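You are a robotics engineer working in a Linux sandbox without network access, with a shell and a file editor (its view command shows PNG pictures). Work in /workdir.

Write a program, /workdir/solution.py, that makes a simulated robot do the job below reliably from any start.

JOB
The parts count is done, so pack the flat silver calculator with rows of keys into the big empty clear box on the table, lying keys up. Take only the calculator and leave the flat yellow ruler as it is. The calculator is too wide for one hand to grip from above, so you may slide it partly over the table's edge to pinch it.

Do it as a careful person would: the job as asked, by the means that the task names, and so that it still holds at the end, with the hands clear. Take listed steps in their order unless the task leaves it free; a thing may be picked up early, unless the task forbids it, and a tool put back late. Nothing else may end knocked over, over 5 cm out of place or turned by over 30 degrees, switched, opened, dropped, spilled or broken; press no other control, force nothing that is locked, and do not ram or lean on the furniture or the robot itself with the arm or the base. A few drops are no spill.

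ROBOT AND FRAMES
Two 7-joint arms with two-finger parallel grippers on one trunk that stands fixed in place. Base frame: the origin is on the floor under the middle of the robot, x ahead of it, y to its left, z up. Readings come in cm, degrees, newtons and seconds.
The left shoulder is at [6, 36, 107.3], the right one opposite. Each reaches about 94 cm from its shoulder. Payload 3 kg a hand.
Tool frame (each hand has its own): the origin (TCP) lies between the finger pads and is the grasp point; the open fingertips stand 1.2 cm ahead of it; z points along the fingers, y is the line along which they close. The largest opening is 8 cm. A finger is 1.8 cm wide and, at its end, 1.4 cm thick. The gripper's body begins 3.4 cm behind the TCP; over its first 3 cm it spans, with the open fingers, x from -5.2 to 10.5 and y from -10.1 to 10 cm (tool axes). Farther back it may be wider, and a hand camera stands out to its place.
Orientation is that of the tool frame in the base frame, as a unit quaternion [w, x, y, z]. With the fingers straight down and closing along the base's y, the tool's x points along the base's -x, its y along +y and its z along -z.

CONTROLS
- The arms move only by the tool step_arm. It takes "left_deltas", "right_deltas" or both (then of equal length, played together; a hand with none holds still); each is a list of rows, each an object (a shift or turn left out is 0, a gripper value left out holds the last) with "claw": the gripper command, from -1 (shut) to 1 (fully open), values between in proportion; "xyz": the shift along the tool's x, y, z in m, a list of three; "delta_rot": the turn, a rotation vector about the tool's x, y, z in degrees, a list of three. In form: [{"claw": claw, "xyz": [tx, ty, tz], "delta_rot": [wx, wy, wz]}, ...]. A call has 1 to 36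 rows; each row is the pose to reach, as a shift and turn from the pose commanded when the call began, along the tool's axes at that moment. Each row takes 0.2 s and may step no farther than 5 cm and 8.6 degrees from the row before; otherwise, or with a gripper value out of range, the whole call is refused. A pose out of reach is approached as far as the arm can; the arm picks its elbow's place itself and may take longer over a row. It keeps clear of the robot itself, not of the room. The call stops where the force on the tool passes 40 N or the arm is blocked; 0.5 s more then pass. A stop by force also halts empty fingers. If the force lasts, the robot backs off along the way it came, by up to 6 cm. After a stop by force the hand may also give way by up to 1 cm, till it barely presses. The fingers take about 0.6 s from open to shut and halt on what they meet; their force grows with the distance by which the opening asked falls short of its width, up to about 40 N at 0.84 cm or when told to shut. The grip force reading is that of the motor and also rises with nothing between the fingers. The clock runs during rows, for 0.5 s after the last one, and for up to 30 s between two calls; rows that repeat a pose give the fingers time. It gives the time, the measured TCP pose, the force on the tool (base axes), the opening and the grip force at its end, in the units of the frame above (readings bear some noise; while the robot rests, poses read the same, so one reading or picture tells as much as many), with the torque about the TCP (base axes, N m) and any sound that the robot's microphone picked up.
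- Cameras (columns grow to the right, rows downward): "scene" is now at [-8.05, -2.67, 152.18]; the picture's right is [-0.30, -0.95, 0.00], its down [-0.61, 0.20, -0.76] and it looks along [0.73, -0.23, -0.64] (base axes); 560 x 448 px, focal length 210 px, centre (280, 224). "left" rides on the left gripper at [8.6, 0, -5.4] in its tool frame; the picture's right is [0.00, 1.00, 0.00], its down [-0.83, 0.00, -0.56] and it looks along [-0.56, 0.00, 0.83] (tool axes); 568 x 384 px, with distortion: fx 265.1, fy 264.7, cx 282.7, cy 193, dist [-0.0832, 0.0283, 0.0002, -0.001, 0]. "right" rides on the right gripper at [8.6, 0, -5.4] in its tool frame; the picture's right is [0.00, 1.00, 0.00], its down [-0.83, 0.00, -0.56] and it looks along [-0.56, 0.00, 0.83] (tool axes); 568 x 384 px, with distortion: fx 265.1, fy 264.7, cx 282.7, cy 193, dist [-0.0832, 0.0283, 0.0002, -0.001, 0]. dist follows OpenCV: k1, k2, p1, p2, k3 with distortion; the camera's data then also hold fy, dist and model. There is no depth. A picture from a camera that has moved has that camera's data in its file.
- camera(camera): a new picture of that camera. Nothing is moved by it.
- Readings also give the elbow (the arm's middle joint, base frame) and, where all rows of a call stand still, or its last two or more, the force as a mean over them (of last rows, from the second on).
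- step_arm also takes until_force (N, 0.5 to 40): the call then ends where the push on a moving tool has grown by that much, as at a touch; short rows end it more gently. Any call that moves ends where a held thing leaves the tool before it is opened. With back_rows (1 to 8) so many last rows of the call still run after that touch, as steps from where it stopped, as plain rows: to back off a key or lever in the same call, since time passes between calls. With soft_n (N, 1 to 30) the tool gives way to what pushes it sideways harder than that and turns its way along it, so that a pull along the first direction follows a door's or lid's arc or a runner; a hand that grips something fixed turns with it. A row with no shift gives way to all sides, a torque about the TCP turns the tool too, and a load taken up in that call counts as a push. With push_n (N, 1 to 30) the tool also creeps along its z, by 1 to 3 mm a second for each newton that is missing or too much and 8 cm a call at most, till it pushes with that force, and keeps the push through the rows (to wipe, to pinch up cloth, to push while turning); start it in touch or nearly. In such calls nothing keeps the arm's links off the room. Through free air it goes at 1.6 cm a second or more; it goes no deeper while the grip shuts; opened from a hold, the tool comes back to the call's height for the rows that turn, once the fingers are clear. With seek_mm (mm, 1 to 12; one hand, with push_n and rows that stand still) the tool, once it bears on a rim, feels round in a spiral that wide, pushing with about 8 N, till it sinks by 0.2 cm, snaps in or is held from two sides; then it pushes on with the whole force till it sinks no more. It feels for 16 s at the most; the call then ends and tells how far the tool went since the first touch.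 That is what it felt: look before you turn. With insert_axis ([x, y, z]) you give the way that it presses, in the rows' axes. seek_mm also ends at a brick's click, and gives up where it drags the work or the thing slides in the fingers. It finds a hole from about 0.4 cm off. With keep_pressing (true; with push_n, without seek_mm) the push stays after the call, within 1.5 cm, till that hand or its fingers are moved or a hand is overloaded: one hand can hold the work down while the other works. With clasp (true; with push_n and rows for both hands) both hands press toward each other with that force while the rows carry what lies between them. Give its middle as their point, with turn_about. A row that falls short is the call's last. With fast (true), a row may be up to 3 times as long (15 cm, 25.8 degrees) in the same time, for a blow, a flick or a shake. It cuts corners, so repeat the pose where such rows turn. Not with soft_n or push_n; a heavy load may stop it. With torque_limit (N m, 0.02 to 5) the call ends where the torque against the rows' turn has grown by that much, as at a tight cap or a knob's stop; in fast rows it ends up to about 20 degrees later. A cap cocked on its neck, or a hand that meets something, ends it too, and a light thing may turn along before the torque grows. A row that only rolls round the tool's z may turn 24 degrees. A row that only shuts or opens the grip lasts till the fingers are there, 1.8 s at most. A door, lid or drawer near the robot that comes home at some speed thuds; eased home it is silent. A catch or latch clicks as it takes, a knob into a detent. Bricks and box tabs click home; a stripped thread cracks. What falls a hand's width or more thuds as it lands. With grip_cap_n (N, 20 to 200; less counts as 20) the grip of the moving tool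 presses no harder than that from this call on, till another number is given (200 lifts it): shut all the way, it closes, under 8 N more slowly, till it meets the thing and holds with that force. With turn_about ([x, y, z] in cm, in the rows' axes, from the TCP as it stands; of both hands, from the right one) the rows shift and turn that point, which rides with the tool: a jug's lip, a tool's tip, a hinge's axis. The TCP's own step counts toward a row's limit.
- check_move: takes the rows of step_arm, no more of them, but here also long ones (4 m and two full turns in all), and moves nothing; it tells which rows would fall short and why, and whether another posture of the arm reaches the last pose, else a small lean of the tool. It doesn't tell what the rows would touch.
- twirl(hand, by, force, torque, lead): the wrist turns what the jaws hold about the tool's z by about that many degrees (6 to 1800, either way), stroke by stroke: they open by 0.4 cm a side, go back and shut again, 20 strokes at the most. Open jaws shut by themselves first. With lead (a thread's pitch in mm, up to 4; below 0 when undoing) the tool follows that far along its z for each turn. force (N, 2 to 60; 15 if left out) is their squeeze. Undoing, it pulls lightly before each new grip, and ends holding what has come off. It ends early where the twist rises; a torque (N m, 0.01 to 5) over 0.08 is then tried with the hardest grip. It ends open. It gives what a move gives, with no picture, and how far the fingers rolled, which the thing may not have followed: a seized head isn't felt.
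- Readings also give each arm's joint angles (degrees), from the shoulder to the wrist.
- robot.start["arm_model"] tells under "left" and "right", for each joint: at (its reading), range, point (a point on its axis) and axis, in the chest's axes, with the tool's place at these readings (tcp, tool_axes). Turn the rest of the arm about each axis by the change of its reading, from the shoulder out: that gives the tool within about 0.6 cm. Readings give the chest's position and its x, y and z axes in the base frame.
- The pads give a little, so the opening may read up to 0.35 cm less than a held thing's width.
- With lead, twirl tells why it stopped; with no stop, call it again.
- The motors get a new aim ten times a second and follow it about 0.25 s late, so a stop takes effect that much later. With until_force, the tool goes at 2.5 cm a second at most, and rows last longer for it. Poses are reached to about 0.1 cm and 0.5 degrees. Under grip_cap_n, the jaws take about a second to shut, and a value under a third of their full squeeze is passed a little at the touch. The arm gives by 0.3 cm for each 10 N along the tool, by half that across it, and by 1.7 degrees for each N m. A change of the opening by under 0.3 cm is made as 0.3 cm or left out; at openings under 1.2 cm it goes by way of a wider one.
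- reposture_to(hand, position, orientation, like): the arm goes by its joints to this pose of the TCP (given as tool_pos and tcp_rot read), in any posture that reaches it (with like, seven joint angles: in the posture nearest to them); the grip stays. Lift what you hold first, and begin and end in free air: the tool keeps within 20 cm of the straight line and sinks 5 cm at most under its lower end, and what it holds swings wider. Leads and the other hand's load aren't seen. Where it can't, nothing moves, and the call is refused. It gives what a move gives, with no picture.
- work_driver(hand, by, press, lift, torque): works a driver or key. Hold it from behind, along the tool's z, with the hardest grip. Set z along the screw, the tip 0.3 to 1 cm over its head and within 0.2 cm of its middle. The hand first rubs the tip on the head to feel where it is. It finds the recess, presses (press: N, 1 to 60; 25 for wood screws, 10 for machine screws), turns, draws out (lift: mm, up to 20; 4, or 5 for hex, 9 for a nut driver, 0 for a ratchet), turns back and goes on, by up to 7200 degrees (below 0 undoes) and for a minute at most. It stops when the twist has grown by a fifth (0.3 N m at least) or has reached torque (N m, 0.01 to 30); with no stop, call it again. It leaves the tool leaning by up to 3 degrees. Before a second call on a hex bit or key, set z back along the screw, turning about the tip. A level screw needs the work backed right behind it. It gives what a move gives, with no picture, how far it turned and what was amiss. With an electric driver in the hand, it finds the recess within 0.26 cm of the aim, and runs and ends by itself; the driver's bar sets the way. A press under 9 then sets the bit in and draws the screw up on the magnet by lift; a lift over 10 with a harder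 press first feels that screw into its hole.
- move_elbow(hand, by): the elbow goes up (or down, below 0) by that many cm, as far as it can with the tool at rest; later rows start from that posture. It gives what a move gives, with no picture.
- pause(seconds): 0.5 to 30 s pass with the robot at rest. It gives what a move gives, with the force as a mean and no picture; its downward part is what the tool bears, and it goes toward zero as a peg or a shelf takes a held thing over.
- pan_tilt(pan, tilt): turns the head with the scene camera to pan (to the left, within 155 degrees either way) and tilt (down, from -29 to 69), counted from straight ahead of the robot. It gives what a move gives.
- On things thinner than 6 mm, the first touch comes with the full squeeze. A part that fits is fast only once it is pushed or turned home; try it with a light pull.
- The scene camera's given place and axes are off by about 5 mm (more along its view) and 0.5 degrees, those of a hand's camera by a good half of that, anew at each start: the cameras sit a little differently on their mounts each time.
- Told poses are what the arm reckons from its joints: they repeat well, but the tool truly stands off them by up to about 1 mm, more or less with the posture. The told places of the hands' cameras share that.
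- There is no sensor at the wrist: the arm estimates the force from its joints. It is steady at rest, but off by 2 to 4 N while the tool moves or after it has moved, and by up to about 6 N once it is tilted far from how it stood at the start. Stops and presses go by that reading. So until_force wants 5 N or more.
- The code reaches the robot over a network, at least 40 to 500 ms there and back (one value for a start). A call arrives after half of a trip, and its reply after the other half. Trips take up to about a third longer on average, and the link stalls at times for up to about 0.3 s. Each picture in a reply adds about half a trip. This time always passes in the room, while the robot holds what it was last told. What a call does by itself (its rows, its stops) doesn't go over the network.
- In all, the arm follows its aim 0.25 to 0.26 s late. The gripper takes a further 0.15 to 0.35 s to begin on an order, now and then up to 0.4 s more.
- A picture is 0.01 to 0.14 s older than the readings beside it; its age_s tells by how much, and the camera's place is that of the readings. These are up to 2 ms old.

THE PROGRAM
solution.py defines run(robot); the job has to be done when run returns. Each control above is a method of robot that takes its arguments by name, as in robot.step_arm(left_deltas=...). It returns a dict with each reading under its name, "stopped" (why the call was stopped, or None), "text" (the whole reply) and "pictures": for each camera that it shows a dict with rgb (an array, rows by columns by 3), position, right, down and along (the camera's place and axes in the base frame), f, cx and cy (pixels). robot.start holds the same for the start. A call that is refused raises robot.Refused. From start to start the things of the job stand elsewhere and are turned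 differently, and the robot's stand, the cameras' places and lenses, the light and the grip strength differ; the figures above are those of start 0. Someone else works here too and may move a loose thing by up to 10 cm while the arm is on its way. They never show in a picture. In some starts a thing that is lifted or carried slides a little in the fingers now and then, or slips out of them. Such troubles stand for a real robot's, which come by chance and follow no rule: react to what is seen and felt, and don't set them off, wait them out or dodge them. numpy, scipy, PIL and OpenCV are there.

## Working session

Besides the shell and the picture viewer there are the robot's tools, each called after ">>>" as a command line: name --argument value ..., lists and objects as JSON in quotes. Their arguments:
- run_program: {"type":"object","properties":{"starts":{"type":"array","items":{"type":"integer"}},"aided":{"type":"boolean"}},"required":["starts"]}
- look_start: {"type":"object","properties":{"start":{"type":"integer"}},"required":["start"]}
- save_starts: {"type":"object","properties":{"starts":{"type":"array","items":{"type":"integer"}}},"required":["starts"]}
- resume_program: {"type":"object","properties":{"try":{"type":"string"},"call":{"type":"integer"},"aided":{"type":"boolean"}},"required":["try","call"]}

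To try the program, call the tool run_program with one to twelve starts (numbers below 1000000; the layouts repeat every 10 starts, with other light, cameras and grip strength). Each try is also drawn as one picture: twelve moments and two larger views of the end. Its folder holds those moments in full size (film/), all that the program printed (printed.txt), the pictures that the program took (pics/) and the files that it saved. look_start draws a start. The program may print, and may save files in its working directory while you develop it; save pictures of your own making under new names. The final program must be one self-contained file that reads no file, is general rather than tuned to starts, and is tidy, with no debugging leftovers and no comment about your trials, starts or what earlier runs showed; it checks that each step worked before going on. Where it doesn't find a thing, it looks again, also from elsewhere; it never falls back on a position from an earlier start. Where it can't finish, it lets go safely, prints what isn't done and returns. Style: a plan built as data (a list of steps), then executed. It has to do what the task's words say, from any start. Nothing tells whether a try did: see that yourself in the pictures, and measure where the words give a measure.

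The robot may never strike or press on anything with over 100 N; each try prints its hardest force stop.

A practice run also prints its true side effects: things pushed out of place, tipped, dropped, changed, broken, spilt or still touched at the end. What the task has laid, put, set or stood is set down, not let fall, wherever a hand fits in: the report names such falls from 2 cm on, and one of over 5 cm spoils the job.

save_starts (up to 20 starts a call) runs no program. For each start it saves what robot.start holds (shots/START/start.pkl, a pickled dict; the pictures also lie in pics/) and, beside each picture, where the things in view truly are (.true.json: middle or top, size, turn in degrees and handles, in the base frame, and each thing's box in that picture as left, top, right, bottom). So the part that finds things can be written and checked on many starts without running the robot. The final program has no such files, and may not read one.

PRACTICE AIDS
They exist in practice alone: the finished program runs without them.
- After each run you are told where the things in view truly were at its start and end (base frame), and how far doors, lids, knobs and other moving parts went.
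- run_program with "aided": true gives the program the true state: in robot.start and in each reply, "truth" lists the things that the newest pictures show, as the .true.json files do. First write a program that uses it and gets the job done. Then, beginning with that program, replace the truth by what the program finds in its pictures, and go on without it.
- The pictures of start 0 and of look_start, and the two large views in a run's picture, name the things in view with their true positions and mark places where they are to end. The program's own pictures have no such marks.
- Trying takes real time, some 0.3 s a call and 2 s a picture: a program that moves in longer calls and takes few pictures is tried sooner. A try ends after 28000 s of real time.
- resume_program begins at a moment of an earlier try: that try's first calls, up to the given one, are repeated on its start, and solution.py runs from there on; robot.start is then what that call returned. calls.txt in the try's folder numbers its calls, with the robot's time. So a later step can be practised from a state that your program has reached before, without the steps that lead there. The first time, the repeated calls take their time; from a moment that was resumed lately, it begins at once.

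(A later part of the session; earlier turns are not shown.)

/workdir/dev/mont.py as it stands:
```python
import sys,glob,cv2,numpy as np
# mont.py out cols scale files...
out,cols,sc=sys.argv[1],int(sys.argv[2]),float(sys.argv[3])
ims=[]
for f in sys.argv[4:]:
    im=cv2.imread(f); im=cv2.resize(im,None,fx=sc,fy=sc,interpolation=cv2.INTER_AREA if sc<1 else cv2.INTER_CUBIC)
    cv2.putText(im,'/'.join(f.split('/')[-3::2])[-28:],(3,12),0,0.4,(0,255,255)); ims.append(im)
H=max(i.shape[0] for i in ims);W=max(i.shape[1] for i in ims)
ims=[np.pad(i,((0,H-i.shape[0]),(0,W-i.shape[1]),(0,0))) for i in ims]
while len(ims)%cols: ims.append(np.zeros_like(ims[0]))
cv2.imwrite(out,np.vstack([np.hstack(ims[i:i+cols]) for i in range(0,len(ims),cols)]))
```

```bash
cd /workdir; sed -n 421,820p solution.py
```

```text
        middle = Place(calculator.x, calculator.y, heading).point((ahead, ahead, 0))
        points = grid(Place(middle[0], middle[1], heading), radius, TABLE_Z, cell)
        view, visible = shot.read(points)
        bare, light = looks_bare(view, colour), np.log(view + 10)
        lengths = []
        for axis in (0, 1):
            step = np.linalg.norm(np.roll(light, 1, axis) - np.roll(light, -1, axis), axis=2)
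            edge = np.clip((step - 0.1) / 0.4, 0, 1) * (0.4 + 0.6 * np.roll(bare, -2, axis))
            edge *= np.roll(visible, 2, axis) & np.roll(visible, -2, axis) & ~np.roll(bare, 2, axis)
            lengths.append(np.flip(np.flip(edge, 1 - axis).cumsum(axis=1 - axis), 1 - axis))
        score = np.sqrt(lengths).sum(axis=0)[:behind, :behind]
        row, column = np.unravel_index(score.argmax(), score.shape)
        if score[row, column] > best:
            best, guess = score[row, column], Place(*points[row, column, :2], heading)
    return fit_table(shot, guess) if guess else None


def find_clutter(shot, calculator, box, table, cell=0.5):
    """Where other things stand on the table: at the height of the calculator, and of the hand's body."""
    points = grid(Place(*table.point((31, 31, 0))[:2], table.heading), 30, TABLE_Z, cell)
    view, visible = shot.read(points)

    def on_ray(height):
        return points + (shot.eye - points) * height / (shot.eye[2] - TABLE_Z)

    def shows(place, half, top):
        return np.any([(np.abs(place.local(on_ray(height))[..., :2]) <= np.add(half, 1.0)).all(axis=2)
                       for height in (0, top / 2, top)], axis=0)

    colour = table_colour(shot, calculator)
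    taken = ~looks_bare(view, colour) & (view.max(axis=2) > colour.max()) & visible
    taken = cv2.morphologyEx(taken.astype(np.uint8), cv2.MORPH_OPEN, np.ones((3, 3), np.uint8)) > 0
    taken &= ~shows(box, BOX_OUTER, BOX_RIM)
    beside = taken & ~shows(calculator, (LENGTH / 2, WIDTH / 2), THICK)
    vivid = np.ptp(np.log(view + 10), axis=2) > 0.7
    reaching_over = binary_propagation(beside, mask=beside | (taken & vivid))
    low = np.vstack([on_ray(3.0)[beside], box.point(rectangle(BOX_OUTER)[0])])
    return low, on_ray(7.0)[reaching_over]


# -------------------------------------------------------------------- arms

MAX_ROWS = 36


class Trouble(Exception):
    """A step did not come out as it should."""


class Chain:
    """An arm's kinematics, to tell ahead which postures do the job."""
    STRETCHED = 30.0         # the elbow's reading at full reach
    ARM, HAND = 81.0, 21.0   # the most from shoulder to wrist, and from there to the TCP
    TRUNK = 26.5, 81.0       # the wrist has to stay ahead of this x or above this z

    def __init__(self, start, hand):
        model = start["arm_model"][hand]
        chest = frame(start["chest position"], np.array(start["chest axes"]).T)
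        self.rest = np.array(model["at"], float)
        self.low, self.high = np.array(model["range"], float).T
        self.low[3] = self.STRETCHED
        self.points = carried(chest, model["point"])
        self.axes = np.array(model["axis"]) @ chest[:3, :3].T
        self.axes /= np.linalg.norm(self.axes, axis=1, keepdims=True)
        tool_axes = Rotation.from_matrix(np.array(model["tool_axes"]).T).as_matrix()
        self.tool = chest @ frame(model["tcp"], tool_axes)

    def forward(self, joints):
        """The tool's pose, and a point on each joint's axis with its direction."""
        pose, points, axes = np.eye(4), [], []
        for point, axis, angle in zip(self.points, self.axes, joints - self.rest):
            points.append(carried(pose, point))
            axes.append(pose[:3, :3] @ axis)
            turn = spin(axis, angle)
            pose = pose @ frame(point - turn @ point, turn)
        return pose @ self.tool, np.array(points), np.array(axes)

    def solve(self, pose, joints, easing=0):
        """Joint angles for a pose, near the given ones, or None.

        For `easing` rounds the joints also drift away from their limits.
        """
        for count in range(easing + 15):
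            now, points, axes = self.forward(joints)
            turn = np.radians(rotvec(pose[:3, :3] @ now[:3, :3].T))
            error = np.concatenate([(pose - now)[:3, 3] / 30, turn])
            if count >= easing and np.linalg.norm(error) < 3e-3:
                wrist = carried(pose, (0, 0, -self.HAND))
                elbow_up = points[3, 2] > self.points[0, 2] - 5
                off_trunk = wrist[0] > self.TRUNK[0] or wrist[2] > self.TRUNK[1]
                return joints if elbow_up and off_trunk else None
            slopes = np.vstack([np.cross(axes, now[:3, 3] - points).T / 30, axes.T])
            inverse = slopes.T @ np.linalg.inv(slopes @ slopes.T + 1e-3 * np.eye(6))
            move = inverse @ error
            if count < easing:
                push = np.exp((self.low - joints) / 20) - np.exp((joints - self.high) / 20)
                move += (np.eye(7) - inverse @ slopes) @ push * 0.5
            move /= max(1, np.abs(move).max() / 0.5)
            joints = np.clip(joints + np.degrees(move), self.low, self.high)
        return None

    def room(self, joints):
        """The least angle that any joint has left."""
        return min((joints - self.low).min(), (self.high - joints).min())

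    def postures(self, pose):
        """Elbow-up postures for a pose, with the wrist turned in different ways."""
        if np.linalg.norm(carried(pose, (0, 0, -self.HAND)) - self.points[0]) > self.ARM:
            return []
        found = []
        for roll, twist in product((-130, 50), (-100, 0, 100)):
            joints = self.solve(pose, np.array([0, 40, 0, 110, twist, 60, roll], float), easing=20)
            if joints is not None and all(np.abs(joints - other)[4:].max() > 50 for other in found):
                found.append(joints)
        return found

    def trace(self, joints, poses):
        """The least room at the joints along a way that begins in this posture; negative if it fails."""
        least = self.room(joints)
        for leg in zip([self.forward(joints)[0], *poses], poses):
            for pose in subdivide(leg, 8, 16):
                joints = self.solve(pose, joints)
                if joints is None:
                    return -1.0
                least = min(least, self.room(joints))
        return least


class Rig:
    """The robot's controls, with its latest readings."""

    def __init__(self, robot):
        self.robot, self.state = robot, dict(robot.start)
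        self.arms = {hand: Arm(self, hand) for hand in SIDE}

    def call(self, control, **arguments):
        try:
            reply = getattr(self.robot, control)(**arguments)
        except self.robot.Refused as refusal:
            raise Trouble(f"{control} was refused: {refusal}") from refusal
        self.state.update(reply)
        return reply


class Arm:
    """Moves of one arm, given as tool poses in the base frame."""

    def __init__(self, rig, hand):
        self.rig, self.hand = rig, hand
        self.chain = Chain(rig.state, hand)

    def reading(self, name):
        return np.array(self.rig.state[f"{self.hand}_{name}"], float)

    @property
    def pose(self):
        axes = Rotation.from_quat(np.roll(self.reading("tcp_rot"), -1)).as_matrix()
        return frame(self.reading("tool_pos"), axes)

    @property
    def opening(self):
        return float(self.reading("opening"))

    @property
    def joints(self):
        return self.reading("joint angles")

    def look(self):
        """A new picture from the hand's camera, with the fingers left out."""
        shot = Shot(self.rig.call("camera", camera=self.hand)["pictures"][self.hand])
        for sign in (1, -1):
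            finger = [(x, sign * (self.opening / 2 + y), z) for x in (-1.3, 1.3) for y, z in FINGER]
            shot.hide(carried(self.pose, finger))
        return shot

    def rows(self, path, openings=None, origin=None):
        """A path as the argument that step_arm and check_move take."""
        back = np.linalg.inv(self.pose if origin is None else origin)
        rows = [{"xyz": (step[:3, 3] / 100).tolist(), "delta_rot": rotvec(step[:3, :3]).tolist()}
                for step in (back @ pose for pose in path)]
        if openings is not None:
            for row, opening in zip(rows, np.broadcast_to(openings, len(rows))):
                row["claw"] = float(np.clip(2 * opening / WIDE_OPEN - 1, -1, 1))
        return {f"{self.hand}_deltas": rows}

    def run(self, control, **arguments):
        """A call that has to run to its end."""
        if stopped := self.rig.call(control, **arguments)["stopped"]:
            raise Trouble(f"the {self.hand} arm was stopped ({stopped})")

    def can_follow(self, poses):
        """Whether the robot itself finds a way in reach, from the posture that the arm has now."""
        return "fall short" not in self.rig.call("check_move", **self.rows(poses))["text"]

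    def move(self, *poses, opening=None, cm=4.0, degrees=7.0, within=1.5):
        """Go through poses by rows of so many cm and degrees; falling short of the last is trouble."""
        path = subdivide([self.pose, *poses], cm, degrees)
        count = min(MAX_ROWS, int(170 / degrees))
        for first in range(0, len(path), count):
            self.run("step_arm", **self.rows(path[first:first + count], opening))
        distance, angle = apart(self.pose, poses[-1])
        if distance > within or angle > 4 * within:
            raise Trouble(f"the {self.hand} arm fell {distance:.1f} cm and {angle:.0f} degrees short")

    def drag(self, way, force):
        """Bear down and keep pressing along a way.

        The arm gives under the load, so the rows count from the way and not from its readings.
        """
        path = [self.pose] + [way[0]] * 5 + subdivide(way, 0.8, 3.5)
        for first in range(0, len(path) - 1, MAX_ROWS):
            origin, *leg = path[first:first + MAX_ROWS + 1]
            self.run("step_arm", **self.rows(leg, origin=origin), push_n=force)

    def touch(self, pose, force=6.0):
        """Creep toward a pose; tells whether something was met."""
        path = subdivide([self.pose, pose], 0.3, 2)[:MAX_ROWS]
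        return bool(self.rig.call("step_arm", **self.rows(path), until_force=force)["stopped"])

    def set_jaws(self, opening):
        self.rig.call("step_arm", **self.rows([self.pose] * 6, opening))

    def swing(self, pose, joints=None, then=()):
        """Go to a pose through free air, into the given posture or the handiest for the poses then due."""
        def handiness(posture):
            return min(self.chain.trace(posture, then), 25) - 0.01 * np.abs(posture - self.joints).sum()

        if joints is None:
            joints = max(self.chain.postures(pose), key=handiness, default=self.joints)
        orientation = np.roll(Rotation.from_matrix(pose[:3, :3]).as_quat(), 1)
        self.run("reposture_to", hand=self.hand, position=pose[:3, 3].tolist(),
                 orientation=orientation.tolist(), like=joints.tolist())

    def rise(self, z):
        if self.pose[2, 3] < z - 1:
            self.move(raised(self.pose, z - self.pose[2, 3]), within=8)

    def park(self):
        aside = fingers_down((42, 48 * SIDE[self.hand], 108), 0)
        if max(apart(self.pose, aside)) > 3:
            self.swing(aside)


# ---------------------------------------------------------------- planning
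#
# From the slide on, the calculator's x axis points away from the hand that
# pinches it. A grip is the tool's pose in the calculator's frame. The way into
# the box is laid out in the box's frame: x toward its far wall, z from the table.

RIM_POINTS = np.vstack([rectangle(half)[0] for half in (BOX_INNER, BOX_OUTER)]) + BOX_RIM * UP


def pinch_axes(roll, skew):
    """Fingers level and `skew` off the x axis; roll (1 or -1) tells which finger is on top."""
    along = unit(roll * skew)
    return np.column_stack([np.cross(roll * UP, along), roll * UP, along])


def nominal_grip(calculator, roll, skew):
    """A pinch on the middle of the near end; a skewed hand can't take as deep a bite."""
    x = BITE - skew / 22 - LENGTH / 2
    axes = spin(ACROSS, -np.degrees(calculator.slope) / 2) @ pinch_axes(roll, skew)
    return frame((x, 0, calculator.top(x) / 2), axes)


def leaning(foot, z, tilt):
    """The calculator's pose with its far lower edge at (foot, 0, z) and its near end raised."""
    return frame((foot, 0, z), spin(ACROSS, tilt)) @ frame((-LENGTH / 2, 0, 0))


def clears_rim(tool, opening, margin=0.6):
    """Whether the hand's body, its camera and its fingers keep off the box's rim."""
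    gap = opening / 2
    blocks = [((-3.6, -10.1, -14), (3.6, 10.1, -PALM)), ((-5.2, -2.5, -14), (10.5, 2.5, -PALM)),
              ((-1, gap, -PALM), (1, gap + 2.6, TIP))]
    local = carried(np.linalg.inv(tool), RIM_POINTS)
    local[:, 1] = np.abs(local[:, 1])
    low, high = np.array(blocks).transpose(1, 0, 2)[:, :, None]
    return np.linalg.norm(np.maximum(np.maximum(low - local, local - high), 0), axis=2).min() >= margin


@dataclass
class Lowering:
    """How the calculator goes into the box, as tool poses in the box's frame."""
    lookout: np.ndarray  # over the box, with its rim in view
    probe: np.ndarray    # the far end on the floor, well off the wall
    stand: np.ndarray    # the far end on the floor, by the wall
    way_down: list       # with open jaws, the near edge on the lower finger
    away: np.ndarray
    roughness: float     # the tilt at which the near edge leaves the finger, and more for a skid

    def landmarks(self):
        return [self.lookout, raised(self.probe, BOX_RIM + 1), raised(self.stand, -0.5),
                self.way_down[3], self.way_down[-3], self.way_down[-2], self.away]


@dataclass
class Style:
    """A way into the box. The less gentle ones need less reach."""
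    pitch: float      # of the fingers as they let go
    gap: float = 0.6  # from the far end to the wall as it is set on the floor
    short: float = 0  # of the wall it stays by this much, and may skid that far


STYLES = (Style(60), Style(54, gap=1.2), Style(46, gap=2.0), Style(46, gap=0, short=6))
SKEWS = (0, 15, 25)  # of the fingers against the calculator's length; they too save reach


def plan_lowering(grip, style, skew):
    """Stand the far end on the floor by the far wall, then let the near end down.

    The wall keeps the far end from skidding. With the jaws open the near edge
    rests on the lower finger, which sinks as deep as the rim allows and then
    draws back from under it.
    """
    axes = pinch_axes(np.sign(grip[2, 1]), skew)

    def against_wall(tilt, gap=0.0):
        foot = BOX_INNER[0] - style.short - gap - 0.85 * np.sin(np.radians(tilt))
        return leaning(foot, BOX_FLOOR, tilt)

    def cradle(tilt, pitch, under):
        """The lower finger reaches by `under` past the near edge."""
        edge = frame(carried(against_wall(tilt), (-LENGTH / 2, 0, 0)), spin(ACROSS, pitch))
        return edge @ frame((under, 0, WIDE_OPEN / 2) - TIP * axes[:, 2], axes)

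    overlap = max(carried(grip, (0, 0, TIP))[0] + LENGTH / 2 - 0.7 * style.gap - 0.8, 1.6)
    for tilt in range(40, 66, 2):
        probe, resting = against_wall(tilt, max(PROBE_GAP - style.short, 0)) @ grip, tilt - 14
        if not clears_rim(raised(probe, -0.3), THICK):
            continue
        for end_tilt in range(12, resting + 1):
            sinking = np.linspace((resting, tilt, overlap), (min(end_tilt + 3, resting), style.pitch, 1.3), 7)
            leaving = [(end_tilt, style.pitch, under) for under in (0.4, -0.8)]
            way_down = [cradle(*stage) for stage in (*sinking, *leaving)]
            if all(clears_rim(pose, WIDE_OPEN) for pose in way_down):
                lookout = frame(probe[:3, 3] + (BOX_RIM + 3.5) * UP, spin(ACROSS, 28 - tilt) @ probe[:3, :3])
                away = raised(way_down[-1], 6) @ frame((0, 0, -2))
                stand = against_wall(tilt, style.gap) @ grip
                return Lowering(lookout, probe, stand, way_down, away, end_tilt + 2 * style.short)
    return None


def edge_place(table, edge, along, slant):
    """Where the calculator overhangs the table's right (0) or left (1) edge, heading inward."""
    heading = table.heading + (90 if edge == 0 else 0) + slant
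    crossing = table.point((along, 0, 0) if edge == 0 else (0, along, 0))
    return Place(*(crossing + (LENGTH / 2 - OVERHANG) * unit(heading))[:2], heading)


def press_pose(calculator, spot):
    """Both fingertips on top of the calculator, side by side across it."""
    point = calculator.point((spot, 0, TABLE_Z + calculator.top(spot) + TIP))
    return fingers_down(point, calculator.heading)


class SlidePlanner:
    """Rates slides by their length, the table left under the calculator and the room to other things.

    Points of the plane are complex numbers here.
    """
    CELL, HALF = 0.25, 60.0
    SHARES = np.linspace(0, 1, 19)
    BODY = rectangle((LENGTH / 2, WIDTH / 2), corner=0.3, step=1.8)[0] @ (1, 1j, 0)
    HAND = np.concatenate([rectangle((3.2, 10.2), step=2.0)[0] @ (1, 1j, 0),
                           rectangle((7.8, 1.8), step=2.0)[0] @ (1, 1j, 0) - 2.7])

    def __init__(self, table, low, tall):
        self.table = table
        self.origin = complex(table.x, table.y - self.HALF) - 20
        self.low, self.tall = self._distances(low), self._distances(tall)

    def _cells(self, points):
        cells, last = (points - self.origin) / self.CELL + 0.5 + 0.5j, 2 * self.HALF / self.CELL - 1
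        return cells.real.clip(0, last).astype(int), cells.imag.clip(0, last).astype(int)

    def _distances(self, points):
        free = np.ones([int(2 * self.HALF / self.CELL)] * 2, np.uint8)
        free[self._cells(points @ (1, 1j, 0))] = 0
        return np.minimum(cv2.distanceTransform(free, cv2.DIST_L2, 5) * self.CELL, 10)

    def _depths(self, points):
        return self.table.depth(np.stack([points.real, points.imag, 0 * points.real], axis=-1))

    def _costs(self, middles, headings, spot):
        def swept(points):
            return middles[..., None] + np.exp(1j * np.radians(headings))[..., None] * points

        lacks = [(self.low[self._cells(swept(self.BODY))].min(axis=-1), 2.0),
                 (self.tall[self._cells(swept(self.HAND + spot))].min(axis=-1), 2.5),
                 (self._depths(swept(spot))[..., 0], 4.5),
                 (self._depths(middles), LENGTH / 2 - OVERHANG - 0.3)]
        risk = sum(np.maximum(wanted - found, 0) ** 2 for found, wanted in lacks)
        way = np.abs(np.diff(middles)).sum(axis=1) + np.abs(np.diff(headings)).sum(axis=1) / 10
        return 0.25 * way + 4 * risk.max(axis=1) + 12 * risk.mean(axis=1) + 2 * (PRESS_SPOTS[0] - spot)

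    def best(self, calculator, goal, spot):
        """The cost and the places of the cheapest slide, among ways that bulge and turn early or late."""
        ways = list(product(range(-6, 7, 3), range(-6, 7, 3), (0.1, 0.3, 0.5, 0.7, 0.9)))
        start, share = complex(calculator.x, calculator.y), self.SHARES
```

```bash
cd /workdir; sed -n 821,1210p solution.py
```

```text
        straight = start + share * (complex(goal.x, goal.y) - start)
        middles = np.array([straight + 4 * share * (1 - share) * complex(x, y) for x, y, _ in ways])
        turned = np.array([np.interp(share, (0, 0.5, 1), (0, early, 1)) for *_, early in ways])
        headings = calculator.heading + turned * wrap(goal.heading - calculator.heading)
        costs = self._costs(middles, headings, spot)
        pick = costs.argmin()
        return costs[pick], [calculator.moved(middle.real, middle.imag, heading)
                             for middle, heading in zip(middles[pick], headings[pick])]


def approach_poses(pinch):
    """From free air beside the table down to the level of the calculator, short of its end."""
    ready = pinch @ frame((0, 0, -7))
    return [raised(ready, 23), ready]


def lift_poses(calculator, grip, tilt=44):
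    """Off the table, tilted up about the far edge till the hand's body is over the top, then up."""
    stages = [(1.5, 0), (1.8, tilt / 3), (2.1, 2 * tilt / 3), (2.5, tilt), (CARRY_HEIGHT, tilt)]
    return [calculator.frame() @ leaning(LENGTH / 2, z, angle) @ grip for z, angle in stages]


def reachable_lowering(chain, grip, skew, box, postures=None):
    """The gentlest lowering that an arm can follow."""
    for style in STYLES:
        lowering = plan_lowering(grip, style, skew)
        if lowering:
            way = [box.frame() @ pose for pose in lowering.landmarks()]
            if any(chain.trace(joints, way) > 5 for joints in postures or chain.postures(way[0])):
                return lowering
    return None


@dataclass(frozen=True)
class Hold:
    """Which hand pinches how, and from which end it enters the box."""
    hand: str
    roll: int
    skew: float
    box_heading: float


@dataclass
class Pinch:
    """A hold on the calculator at a place on the table's edge, and the way on from there."""
    hold: Hold
    posture: np.ndarray
    way: list
    cost: float


@dataclass
class Slide:
    """Which hand presses where on the calculator, and from which place to which it goes."""
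    hand: str
    spot: float
    first: Wedge
    last: Wedge


class Chooser:
    """Picks the slide and the pinch that the arms can follow all the way to the release."""

    def __init__(self, arms, calculator, box, table, barred):
        self.chains = {hand: arm.chain for hand, arm in arms.items()}
        self.table, self.barred, self.entries = table, barred, []
        ends = [end for end in (box, box.reversed()) if abs(wrap(end.heading)) < 125]
        for hand, end, roll, skew in product(arms, ends, (1, -1), SKEWS):
            lowering = reachable_lowering(self.chains[hand], nominal_grip(calculator, roll, skew), skew, end)
            if lowering:
                hold = Hold(hand, roll, skew, wrap(end.heading))
                inside = [end.frame() @ pose for pose in lowering.landmarks()]
                self.entries.append((lowering.roughness + skew / 2, hold, inside))

    def is_barred(self, hold, place):
        return any((hold.hand, hold.roll) == (other.hand, other.roll) and place.near(there, 3)
                   for other, there in self.barred)

    def pinch(self, place, bound=np.inf):
        """The cheapest pinch on the calculator at this place; None if none costs less than the bound."""
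        best = None
        rated = [(cost + abs(hold.box_heading - wrap(place.heading)) / 30, hold, inside)
                 for cost, hold, inside in self.entries if not self.is_barred(hold, place)]
        for cost, hold, inside in sorted(rated, key=lambda entry: entry[0]):
            if cost > bound:
                break
            grip = nominal_grip(place, hold.roll, hold.skew)
            pose, chain = place.frame() @ grip, self.chains[hold.hand]
            if self.table.depth(carried(pose, [(10.5, 0, -PALM), (-5.2, 0, -PALM)])).max() > -1.5:
                continue
            way = [*approach_poses(pose), pose, *lift_poses(place, grip), *inside]
            for posture in chain.postures(way[0]):
                room = chain.trace(posture, way[1:])
                total = cost + max(22 - room, 0) ** 2 / 16
                if room > 2 and total < bound:
                    best, bound = Pinch(hold, posture, way, total), total
        return best

    def sliding_hand(self, places, spot, preferred):
        """A hand that can slide the calculator through these places, or None."""
        way = [press_pose(place, spot) for place in places[::3]]
        for hand in sorted(self.chains, key=lambda name: name != preferred):
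            chain = self.chains[hand]
            if any(chain.trace(joints, way) > 10 for joints in chain.postures(raised(way[0], FREE_AIR))):
                return hand
        return None

    def slide(self, calculator, planner):
        """The slide that costs least together with the pinch after it; None if there is none."""
        options = []
        for edge, along, slant in product((0, 1), range(8, 30, 2), (0, 22, -22)):
            goal = edge_place(self.table, edge, along, slant)
            for first in (calculator, calculator.reversed()):
                rated = [(spot, *planner.best(first, goal, spot)) for spot in PRESS_SPOTS]
                spot, cost, places = min(rated, key=lambda option: option[1])
                options.append((cost + abs(slant) / 11, spot, places))
        best, bound = None, np.inf
        for cost, spot, places in sorted(options, key=lambda option: option[0]):
            pinch = self.pinch(places[-1], bound - cost)
            if pinch and (hand := self.sliding_hand(places, spot, pinch.hold.hand)):
                best, bound = Slide(hand, spot, places[0], places[-1]), cost + pinch.cost
        return best


# --------------------------------------------------------------------- job

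# The hand that looks, its camera's place and the point that it looks at.
VIEWS = (("right", (63, 3, 128), (66, 3, 75)),
         ("right", (47, 8, 124), (62, 6, 75)),
         ("right", (57, -14, 122), (70, 0, 75)),
         ("left", (60, 12, 126), (69, 0, 75)),
         ("left", (56, 24, 122), (66, 6, 75)))


class Job:
    """What is known so far, and the steps that the plan is made of."""

    def __init__(self, robot):
        self.rig = Rig(robot)
        self.arm = self.rig.arms["right"]
        self.calculator = self.box = self.table = None
        self.planner = self.chooser = self.push = self.hold = self.lowering = None
        self.barred = []   # holds that the robot found out of reach, with their places
        self.grip = None   # while the calculator is held
        self.way_out = []  # poses that free the fingers
        self.packed = False

    def use(self, hand):
        """Work with one hand from here on, the other out of its way."""
        for other in self.rig.arms.values():
            if other.hand != hand:
                other.park()
        self.arm = self.rig.arms[hand]

    def in_box(self, pose):
        return self.box.frame() @ pose

    def lies_in_box(self, calculator):
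        outline = calculator.point(rectangle((LENGTH / 2, WIDTH / 2), corner=0.5)[0])
        return (np.abs(self.box.local(outline)[:, :2]) < BOX_INNER + 1.0).all()

    def see_calculator(self, expected, within):
        """Where the working hand's camera shows the calculator, which has to be near the place expected."""
        found = fit_calculator(self.arm.look(), expected)
        if found is None or not found.near(expected, within):
            raise Trouble("the calculator is not where it was expected")
        return found

    def slide_poses(self, first):
        _, places = self.planner.best(first, self.push.last, self.push.spot)
        return [press_pose(place, self.push.spot) for place in places]

    def check_hold(self):
        if abs(self.arm.opening - self.calculator.top(BITE - LENGTH / 2)) > 0.45:
            self.grip = None
            raise Trouble(f"it is not between the jaws, which are {self.arm.opening:.1f} cm apart")

    def plan_way_in(self):
        arm = self.arm
        self.lowering = reachable_lowering(arm.chain, self.grip, self.hold.skew, self.box, [arm.joints])
        if self.lowering is None:
            raise Trouble("the box is out of reach")

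    def feel_floor(self, pose):
        """Come down on the box's floor; the height of the touch tells how far the grip has slid."""
        met = self.arm.touch(raised(pose, -1.0))
        self.check_hold()
        steepness = -(pose @ np.linalg.inv(self.grip))[2, 0]
        slid = (self.arm.pose[2, 3] - pose[2, 3] + 0.1) / steepness
        if not met or not -1.2 < slid < 3.0:
            raise Trouble("its far end did not come down on the box's floor")
        self.grip = frame((-slid, 0, 0)) @ self.grip

    def put_back(self):
        """Lay the held calculator down where it was taken, along the way that it came."""
        arm, way = self.arm, lift_poses(self.calculator, self.grip)
        if np.linalg.norm((arm.pose - way[-1])[:2, 3]) > 5:
            arm.move(raised(arm.pose, (way[-1] - arm.pose)[2, 3]), way[-1], cm=2, degrees=5, within=3)
        above = [pose for pose in way[1:] if pose[2, 3] < arm.pose[2, 3]]
        arm.move(*reversed(above), way[0], cm=1.5, degrees=4)
        arm.touch(raised(way[0], -1.8))
        self.grip = None

    def withdraw(self):
        """Leave nothing in the hand, and take it up into free air."""
        if self.grip is not None:
            self.put_back()
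        if self.arm.opening < PRESS_OPENING - 0.5:
            self.arm.set_jaws(PRESS_OPENING)
        if self.way_out and apart(self.arm.pose, self.way_out[0])[0] < 9:
            self.arm.move(*self.way_out, cm=1.5, within=4)
        self.way_out = []
        self.arm.rise(TABLE_Z + FREE_AIR + 3)

    # The steps.

    def survey(self):
        calculator = box = None
        for hand, eye, target in VIEWS:
            self.use(hand)
            self.arm.swing(camera_pose(eye, target, 0))
            shot = self.arm.look()
            calculator = calculator or find_calculator(shot, Place(68, 3, 0), 32)
            box = box or find_box(shot, Place(76, -2, 0), 28)
            if calculator and not self.table:
                self.table = find_table(shot, calculator)
            if calculator and box and self.table:
                self.calculator, self.box = calculator, box
                self.packed = self.lies_in_box(calculator)
                return
        missing = "calculator" if not calculator else "box" if not box else "table's edges"
        raise Trouble(f"no view shows the {missing}")

    def map_clutter(self):
        """Seen from over the table's corner, all that stands on the table shows against its top."""
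        eye, target = self.table.point([(0, 0, TABLE_Z + 48), (8, 8, TABLE_Z)])
        self.arm.swing(camera_pose(eye, target, self.table.heading + 45))
        shot = self.arm.look()
        if found := find_calculator(shot, self.calculator, 11):
            self.calculator, self.table = found, find_table(shot, found) or self.table
        middle = self.calculator.point((0, 0, 0))
        if self.table.depth(middle) < 0 or (np.abs(self.box.local(middle)[:2]) < BOX_OUTER).all():
            raise Trouble("the calculator does not lie free on the table")
        self.planner = SlidePlanner(self.table, *find_clutter(shot, self.calculator, self.box, self.table))

    def choose(self):
        self.chooser = Chooser(self.rig.arms, self.calculator, self.box, self.table, self.barred)
        self.push = self.chooser.slide(self.calculator, self.planner)
        if self.push is None:
            raise Trouble("neither arm reaches from the table's edge into the box")
        self.use(self.push.hand)

    def press(self):
        arm, way = self.arm, self.slide_poses(self.push.first)
        arm.swing(raised(way[0], FREE_AIR), then=way[::3])
        arm.move(raised(way[0], 9), opening=PRESS_OPENING)
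        self.calculator = self.see_calculator(self.push.first, 2.0)
        contact = press_pose(self.calculator, self.push.spot)
        arm.move(raised(contact, 5), raised(contact, 2), cm=2)
        met = arm.touch(raised(contact, -0.8))
        if not met or abs(arm.pose[2, 3] - contact[2, 3]) > 0.6:
            raise Trouble("the fingers did not meet its top")
        self.see_calculator(self.calculator, 1.2)

    def slide(self):
        arm, way = self.arm, self.slide_poses(self.calculator)
        arm.drag(way, PRESS_FORCE)
        arm.move(raised(arm.pose, 3.5), cm=0.7, within=3)
        arm.move(raised(way[-1], FREE_AIR) @ frame((self.push.spot, 0, 0)), within=5)
        self.calculator = self.see_calculator(self.push.last, 2.0)
        if abs(self.table.depth(self.calculator.point((-LENGTH / 2, 0, 0))) + OVERHANG) > 1.2:
            raise Trouble("it does not stand out over the edge as far as it should")

    def line_up(self):
        while pinch := self.chooser.pinch(self.calculator):
            self.use(pinch.hold.hand)
            self.arm.swing(pinch.way[0], pinch.posture)
            if self.arm.can_follow(pinch.way[1:]):
                self.hold, self.box = pinch.hold, self.box.facing(pinch.hold.box_heading)
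                return
            self.barred.append((pinch.hold, self.calculator))
        raise Trouble("neither arm reaches from there into the box")

    def pinch(self):
        arm, lying = self.arm, raised(self.calculator.frame(), 0.1)
        pinch = lying @ nominal_grip(self.calculator, self.hold.roll, self.hold.skew)
        _, ready = approach_poses(pinch)
        arm.move(raised(ready, 12), opening=6)
        self.see_calculator(self.calculator, 2.5)
        arm.move(ready)
        self.way_out = [ready]
        arm.move(pinch @ frame((0, 0, -4)), cm=1.5)
        if arm.touch(pinch, 8):
            arm.move(arm.pose @ frame((0, 0, -0.3)))
        if apart(arm.pose, pinch)[0] > 1.3:
            raise Trouble("the fingers met something before they were round its end")
        arm.set_jaws(0)
        self.grip = np.linalg.inv(lying) @ arm.pose
        self.check_hold()

    def carry(self):
        arm = self.arm
        arm.move(*lift_poses(self.calculator, self.grip), cm=1.5, degrees=4)
        self.check_hold()
        self.plan_way_in()
        arm.move(self.in_box(self.lowering.lookout), cm=2, degrees=5)
        self.check_hold()
        shot = arm.look()
        corners = list(product((-7.3, 7.3), (-5.1, 5.1), (-0.1, 2.0)))
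        shot.hide(carried(arm.pose @ np.linalg.inv(self.grip), corners))
        box = fit_box(shot, self.box)
        if box is None:
            raise Trouble("the box is not where it was")
        self.box = box

    def stand(self):
        arm, probe = self.arm, self.in_box(self.lowering.probe)
        arm.move(raised(probe, BOX_RIM + 3.5), raised(probe, BOX_RIM + 1.5), cm=2, degrees=5)
        self.feel_floor(probe)
        self.plan_way_in()
        stand = self.in_box(self.lowering.stand)
        arm.move(raised(arm.pose, 0.9), raised(stand, 0.6), cm=0.6, degrees=2)
        self.feel_floor(stand)

    def lower(self):
        arm, way = self.arm, [self.in_box(pose) for pose in self.lowering.way_down]
        self.grip, self.way_out = None, [way[-1], self.in_box(self.lowering.away)]
        path = [between(arm.pose, way[0], share ** 2) for share in np.linspace(0, 1, 12)]
        arm.run("step_arm", **arm.rows(path, np.linspace(arm.opening + 0.5, WIDE_OPEN, len(path))))
        arm.move(*way[1:-2], cm=0.3, degrees=2)
        arm.move(*way[-2:], cm=0.25)
        self.withdraw()

    def inspect(self):
        middle = self.box.point((0, 0, TABLE_Z))
        self.arm.swing(camera_pose(middle + (-14, 0, 40), middle, 0))
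        shot = self.arm.look()
        self.box = find_box(shot, self.box, 6) or self.box
        found = find_calculator(shot, self.box, 8, TABLE_Z + BOX_FLOOR)
        if found is None or not self.lies_in_box(found):
            raise Trouble("it is not to be seen there")
        self.packed = True


PLAN = [
    ("find the calculator, the box and the table's edges", Job.survey),
    ("see what else lies in the way", Job.map_clutter),
    ("choose where to slide the calculator", Job.choose),
    ("put two fingertips on the calculator", Job.press),
    ("slide the calculator partly over the edge", Job.slide),
    ("bring a hand beside the table", Job.line_up),
    ("pinch the calculator's free end", Job.pinch),
    ("carry the calculator over the box", Job.carry),
    ("stand the calculator's far end in the box", Job.stand),
    ("lower the calculator's near end and let go", Job.lower),
    ("see the calculator lie keys up in the box", Job.inspect),
]


def execute(plan, job):
    """Go through the steps till the calculator is packed or one of them fails."""
    for aim, step in plan:
        try:
            step(job)
        except Trouble as trouble:
            print(f"Could not {aim}: {trouble}.")
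            return
        if job.packed:
            return


def run(robot):
    job = Job(robot)
    for _ in range(ATTEMPTS):
        execute(PLAN, job)
        if job.packed:
            print("The calculator lies keys up in the box.")
            return
        try:
            job.withdraw()
        except Trouble as trouble:
            print(f"Could not withdraw the hand: {trouble}.")
            break
    print("Not done: the calculator is not packed into the box.")
```

```bash
cd /workdir; python3 dev/mont.py /tmp/retry.png 3 0.9 runs/027_start104/pics/007_right.png runs/027_start104/pics/016_left.png runs/027_start104/pics/025_right.png runs/027_start105/pics/007_right.png runs/027_start105/pics/011_right.png runs/027_start105/pics/021_right.png
```

```text
(no output)
```

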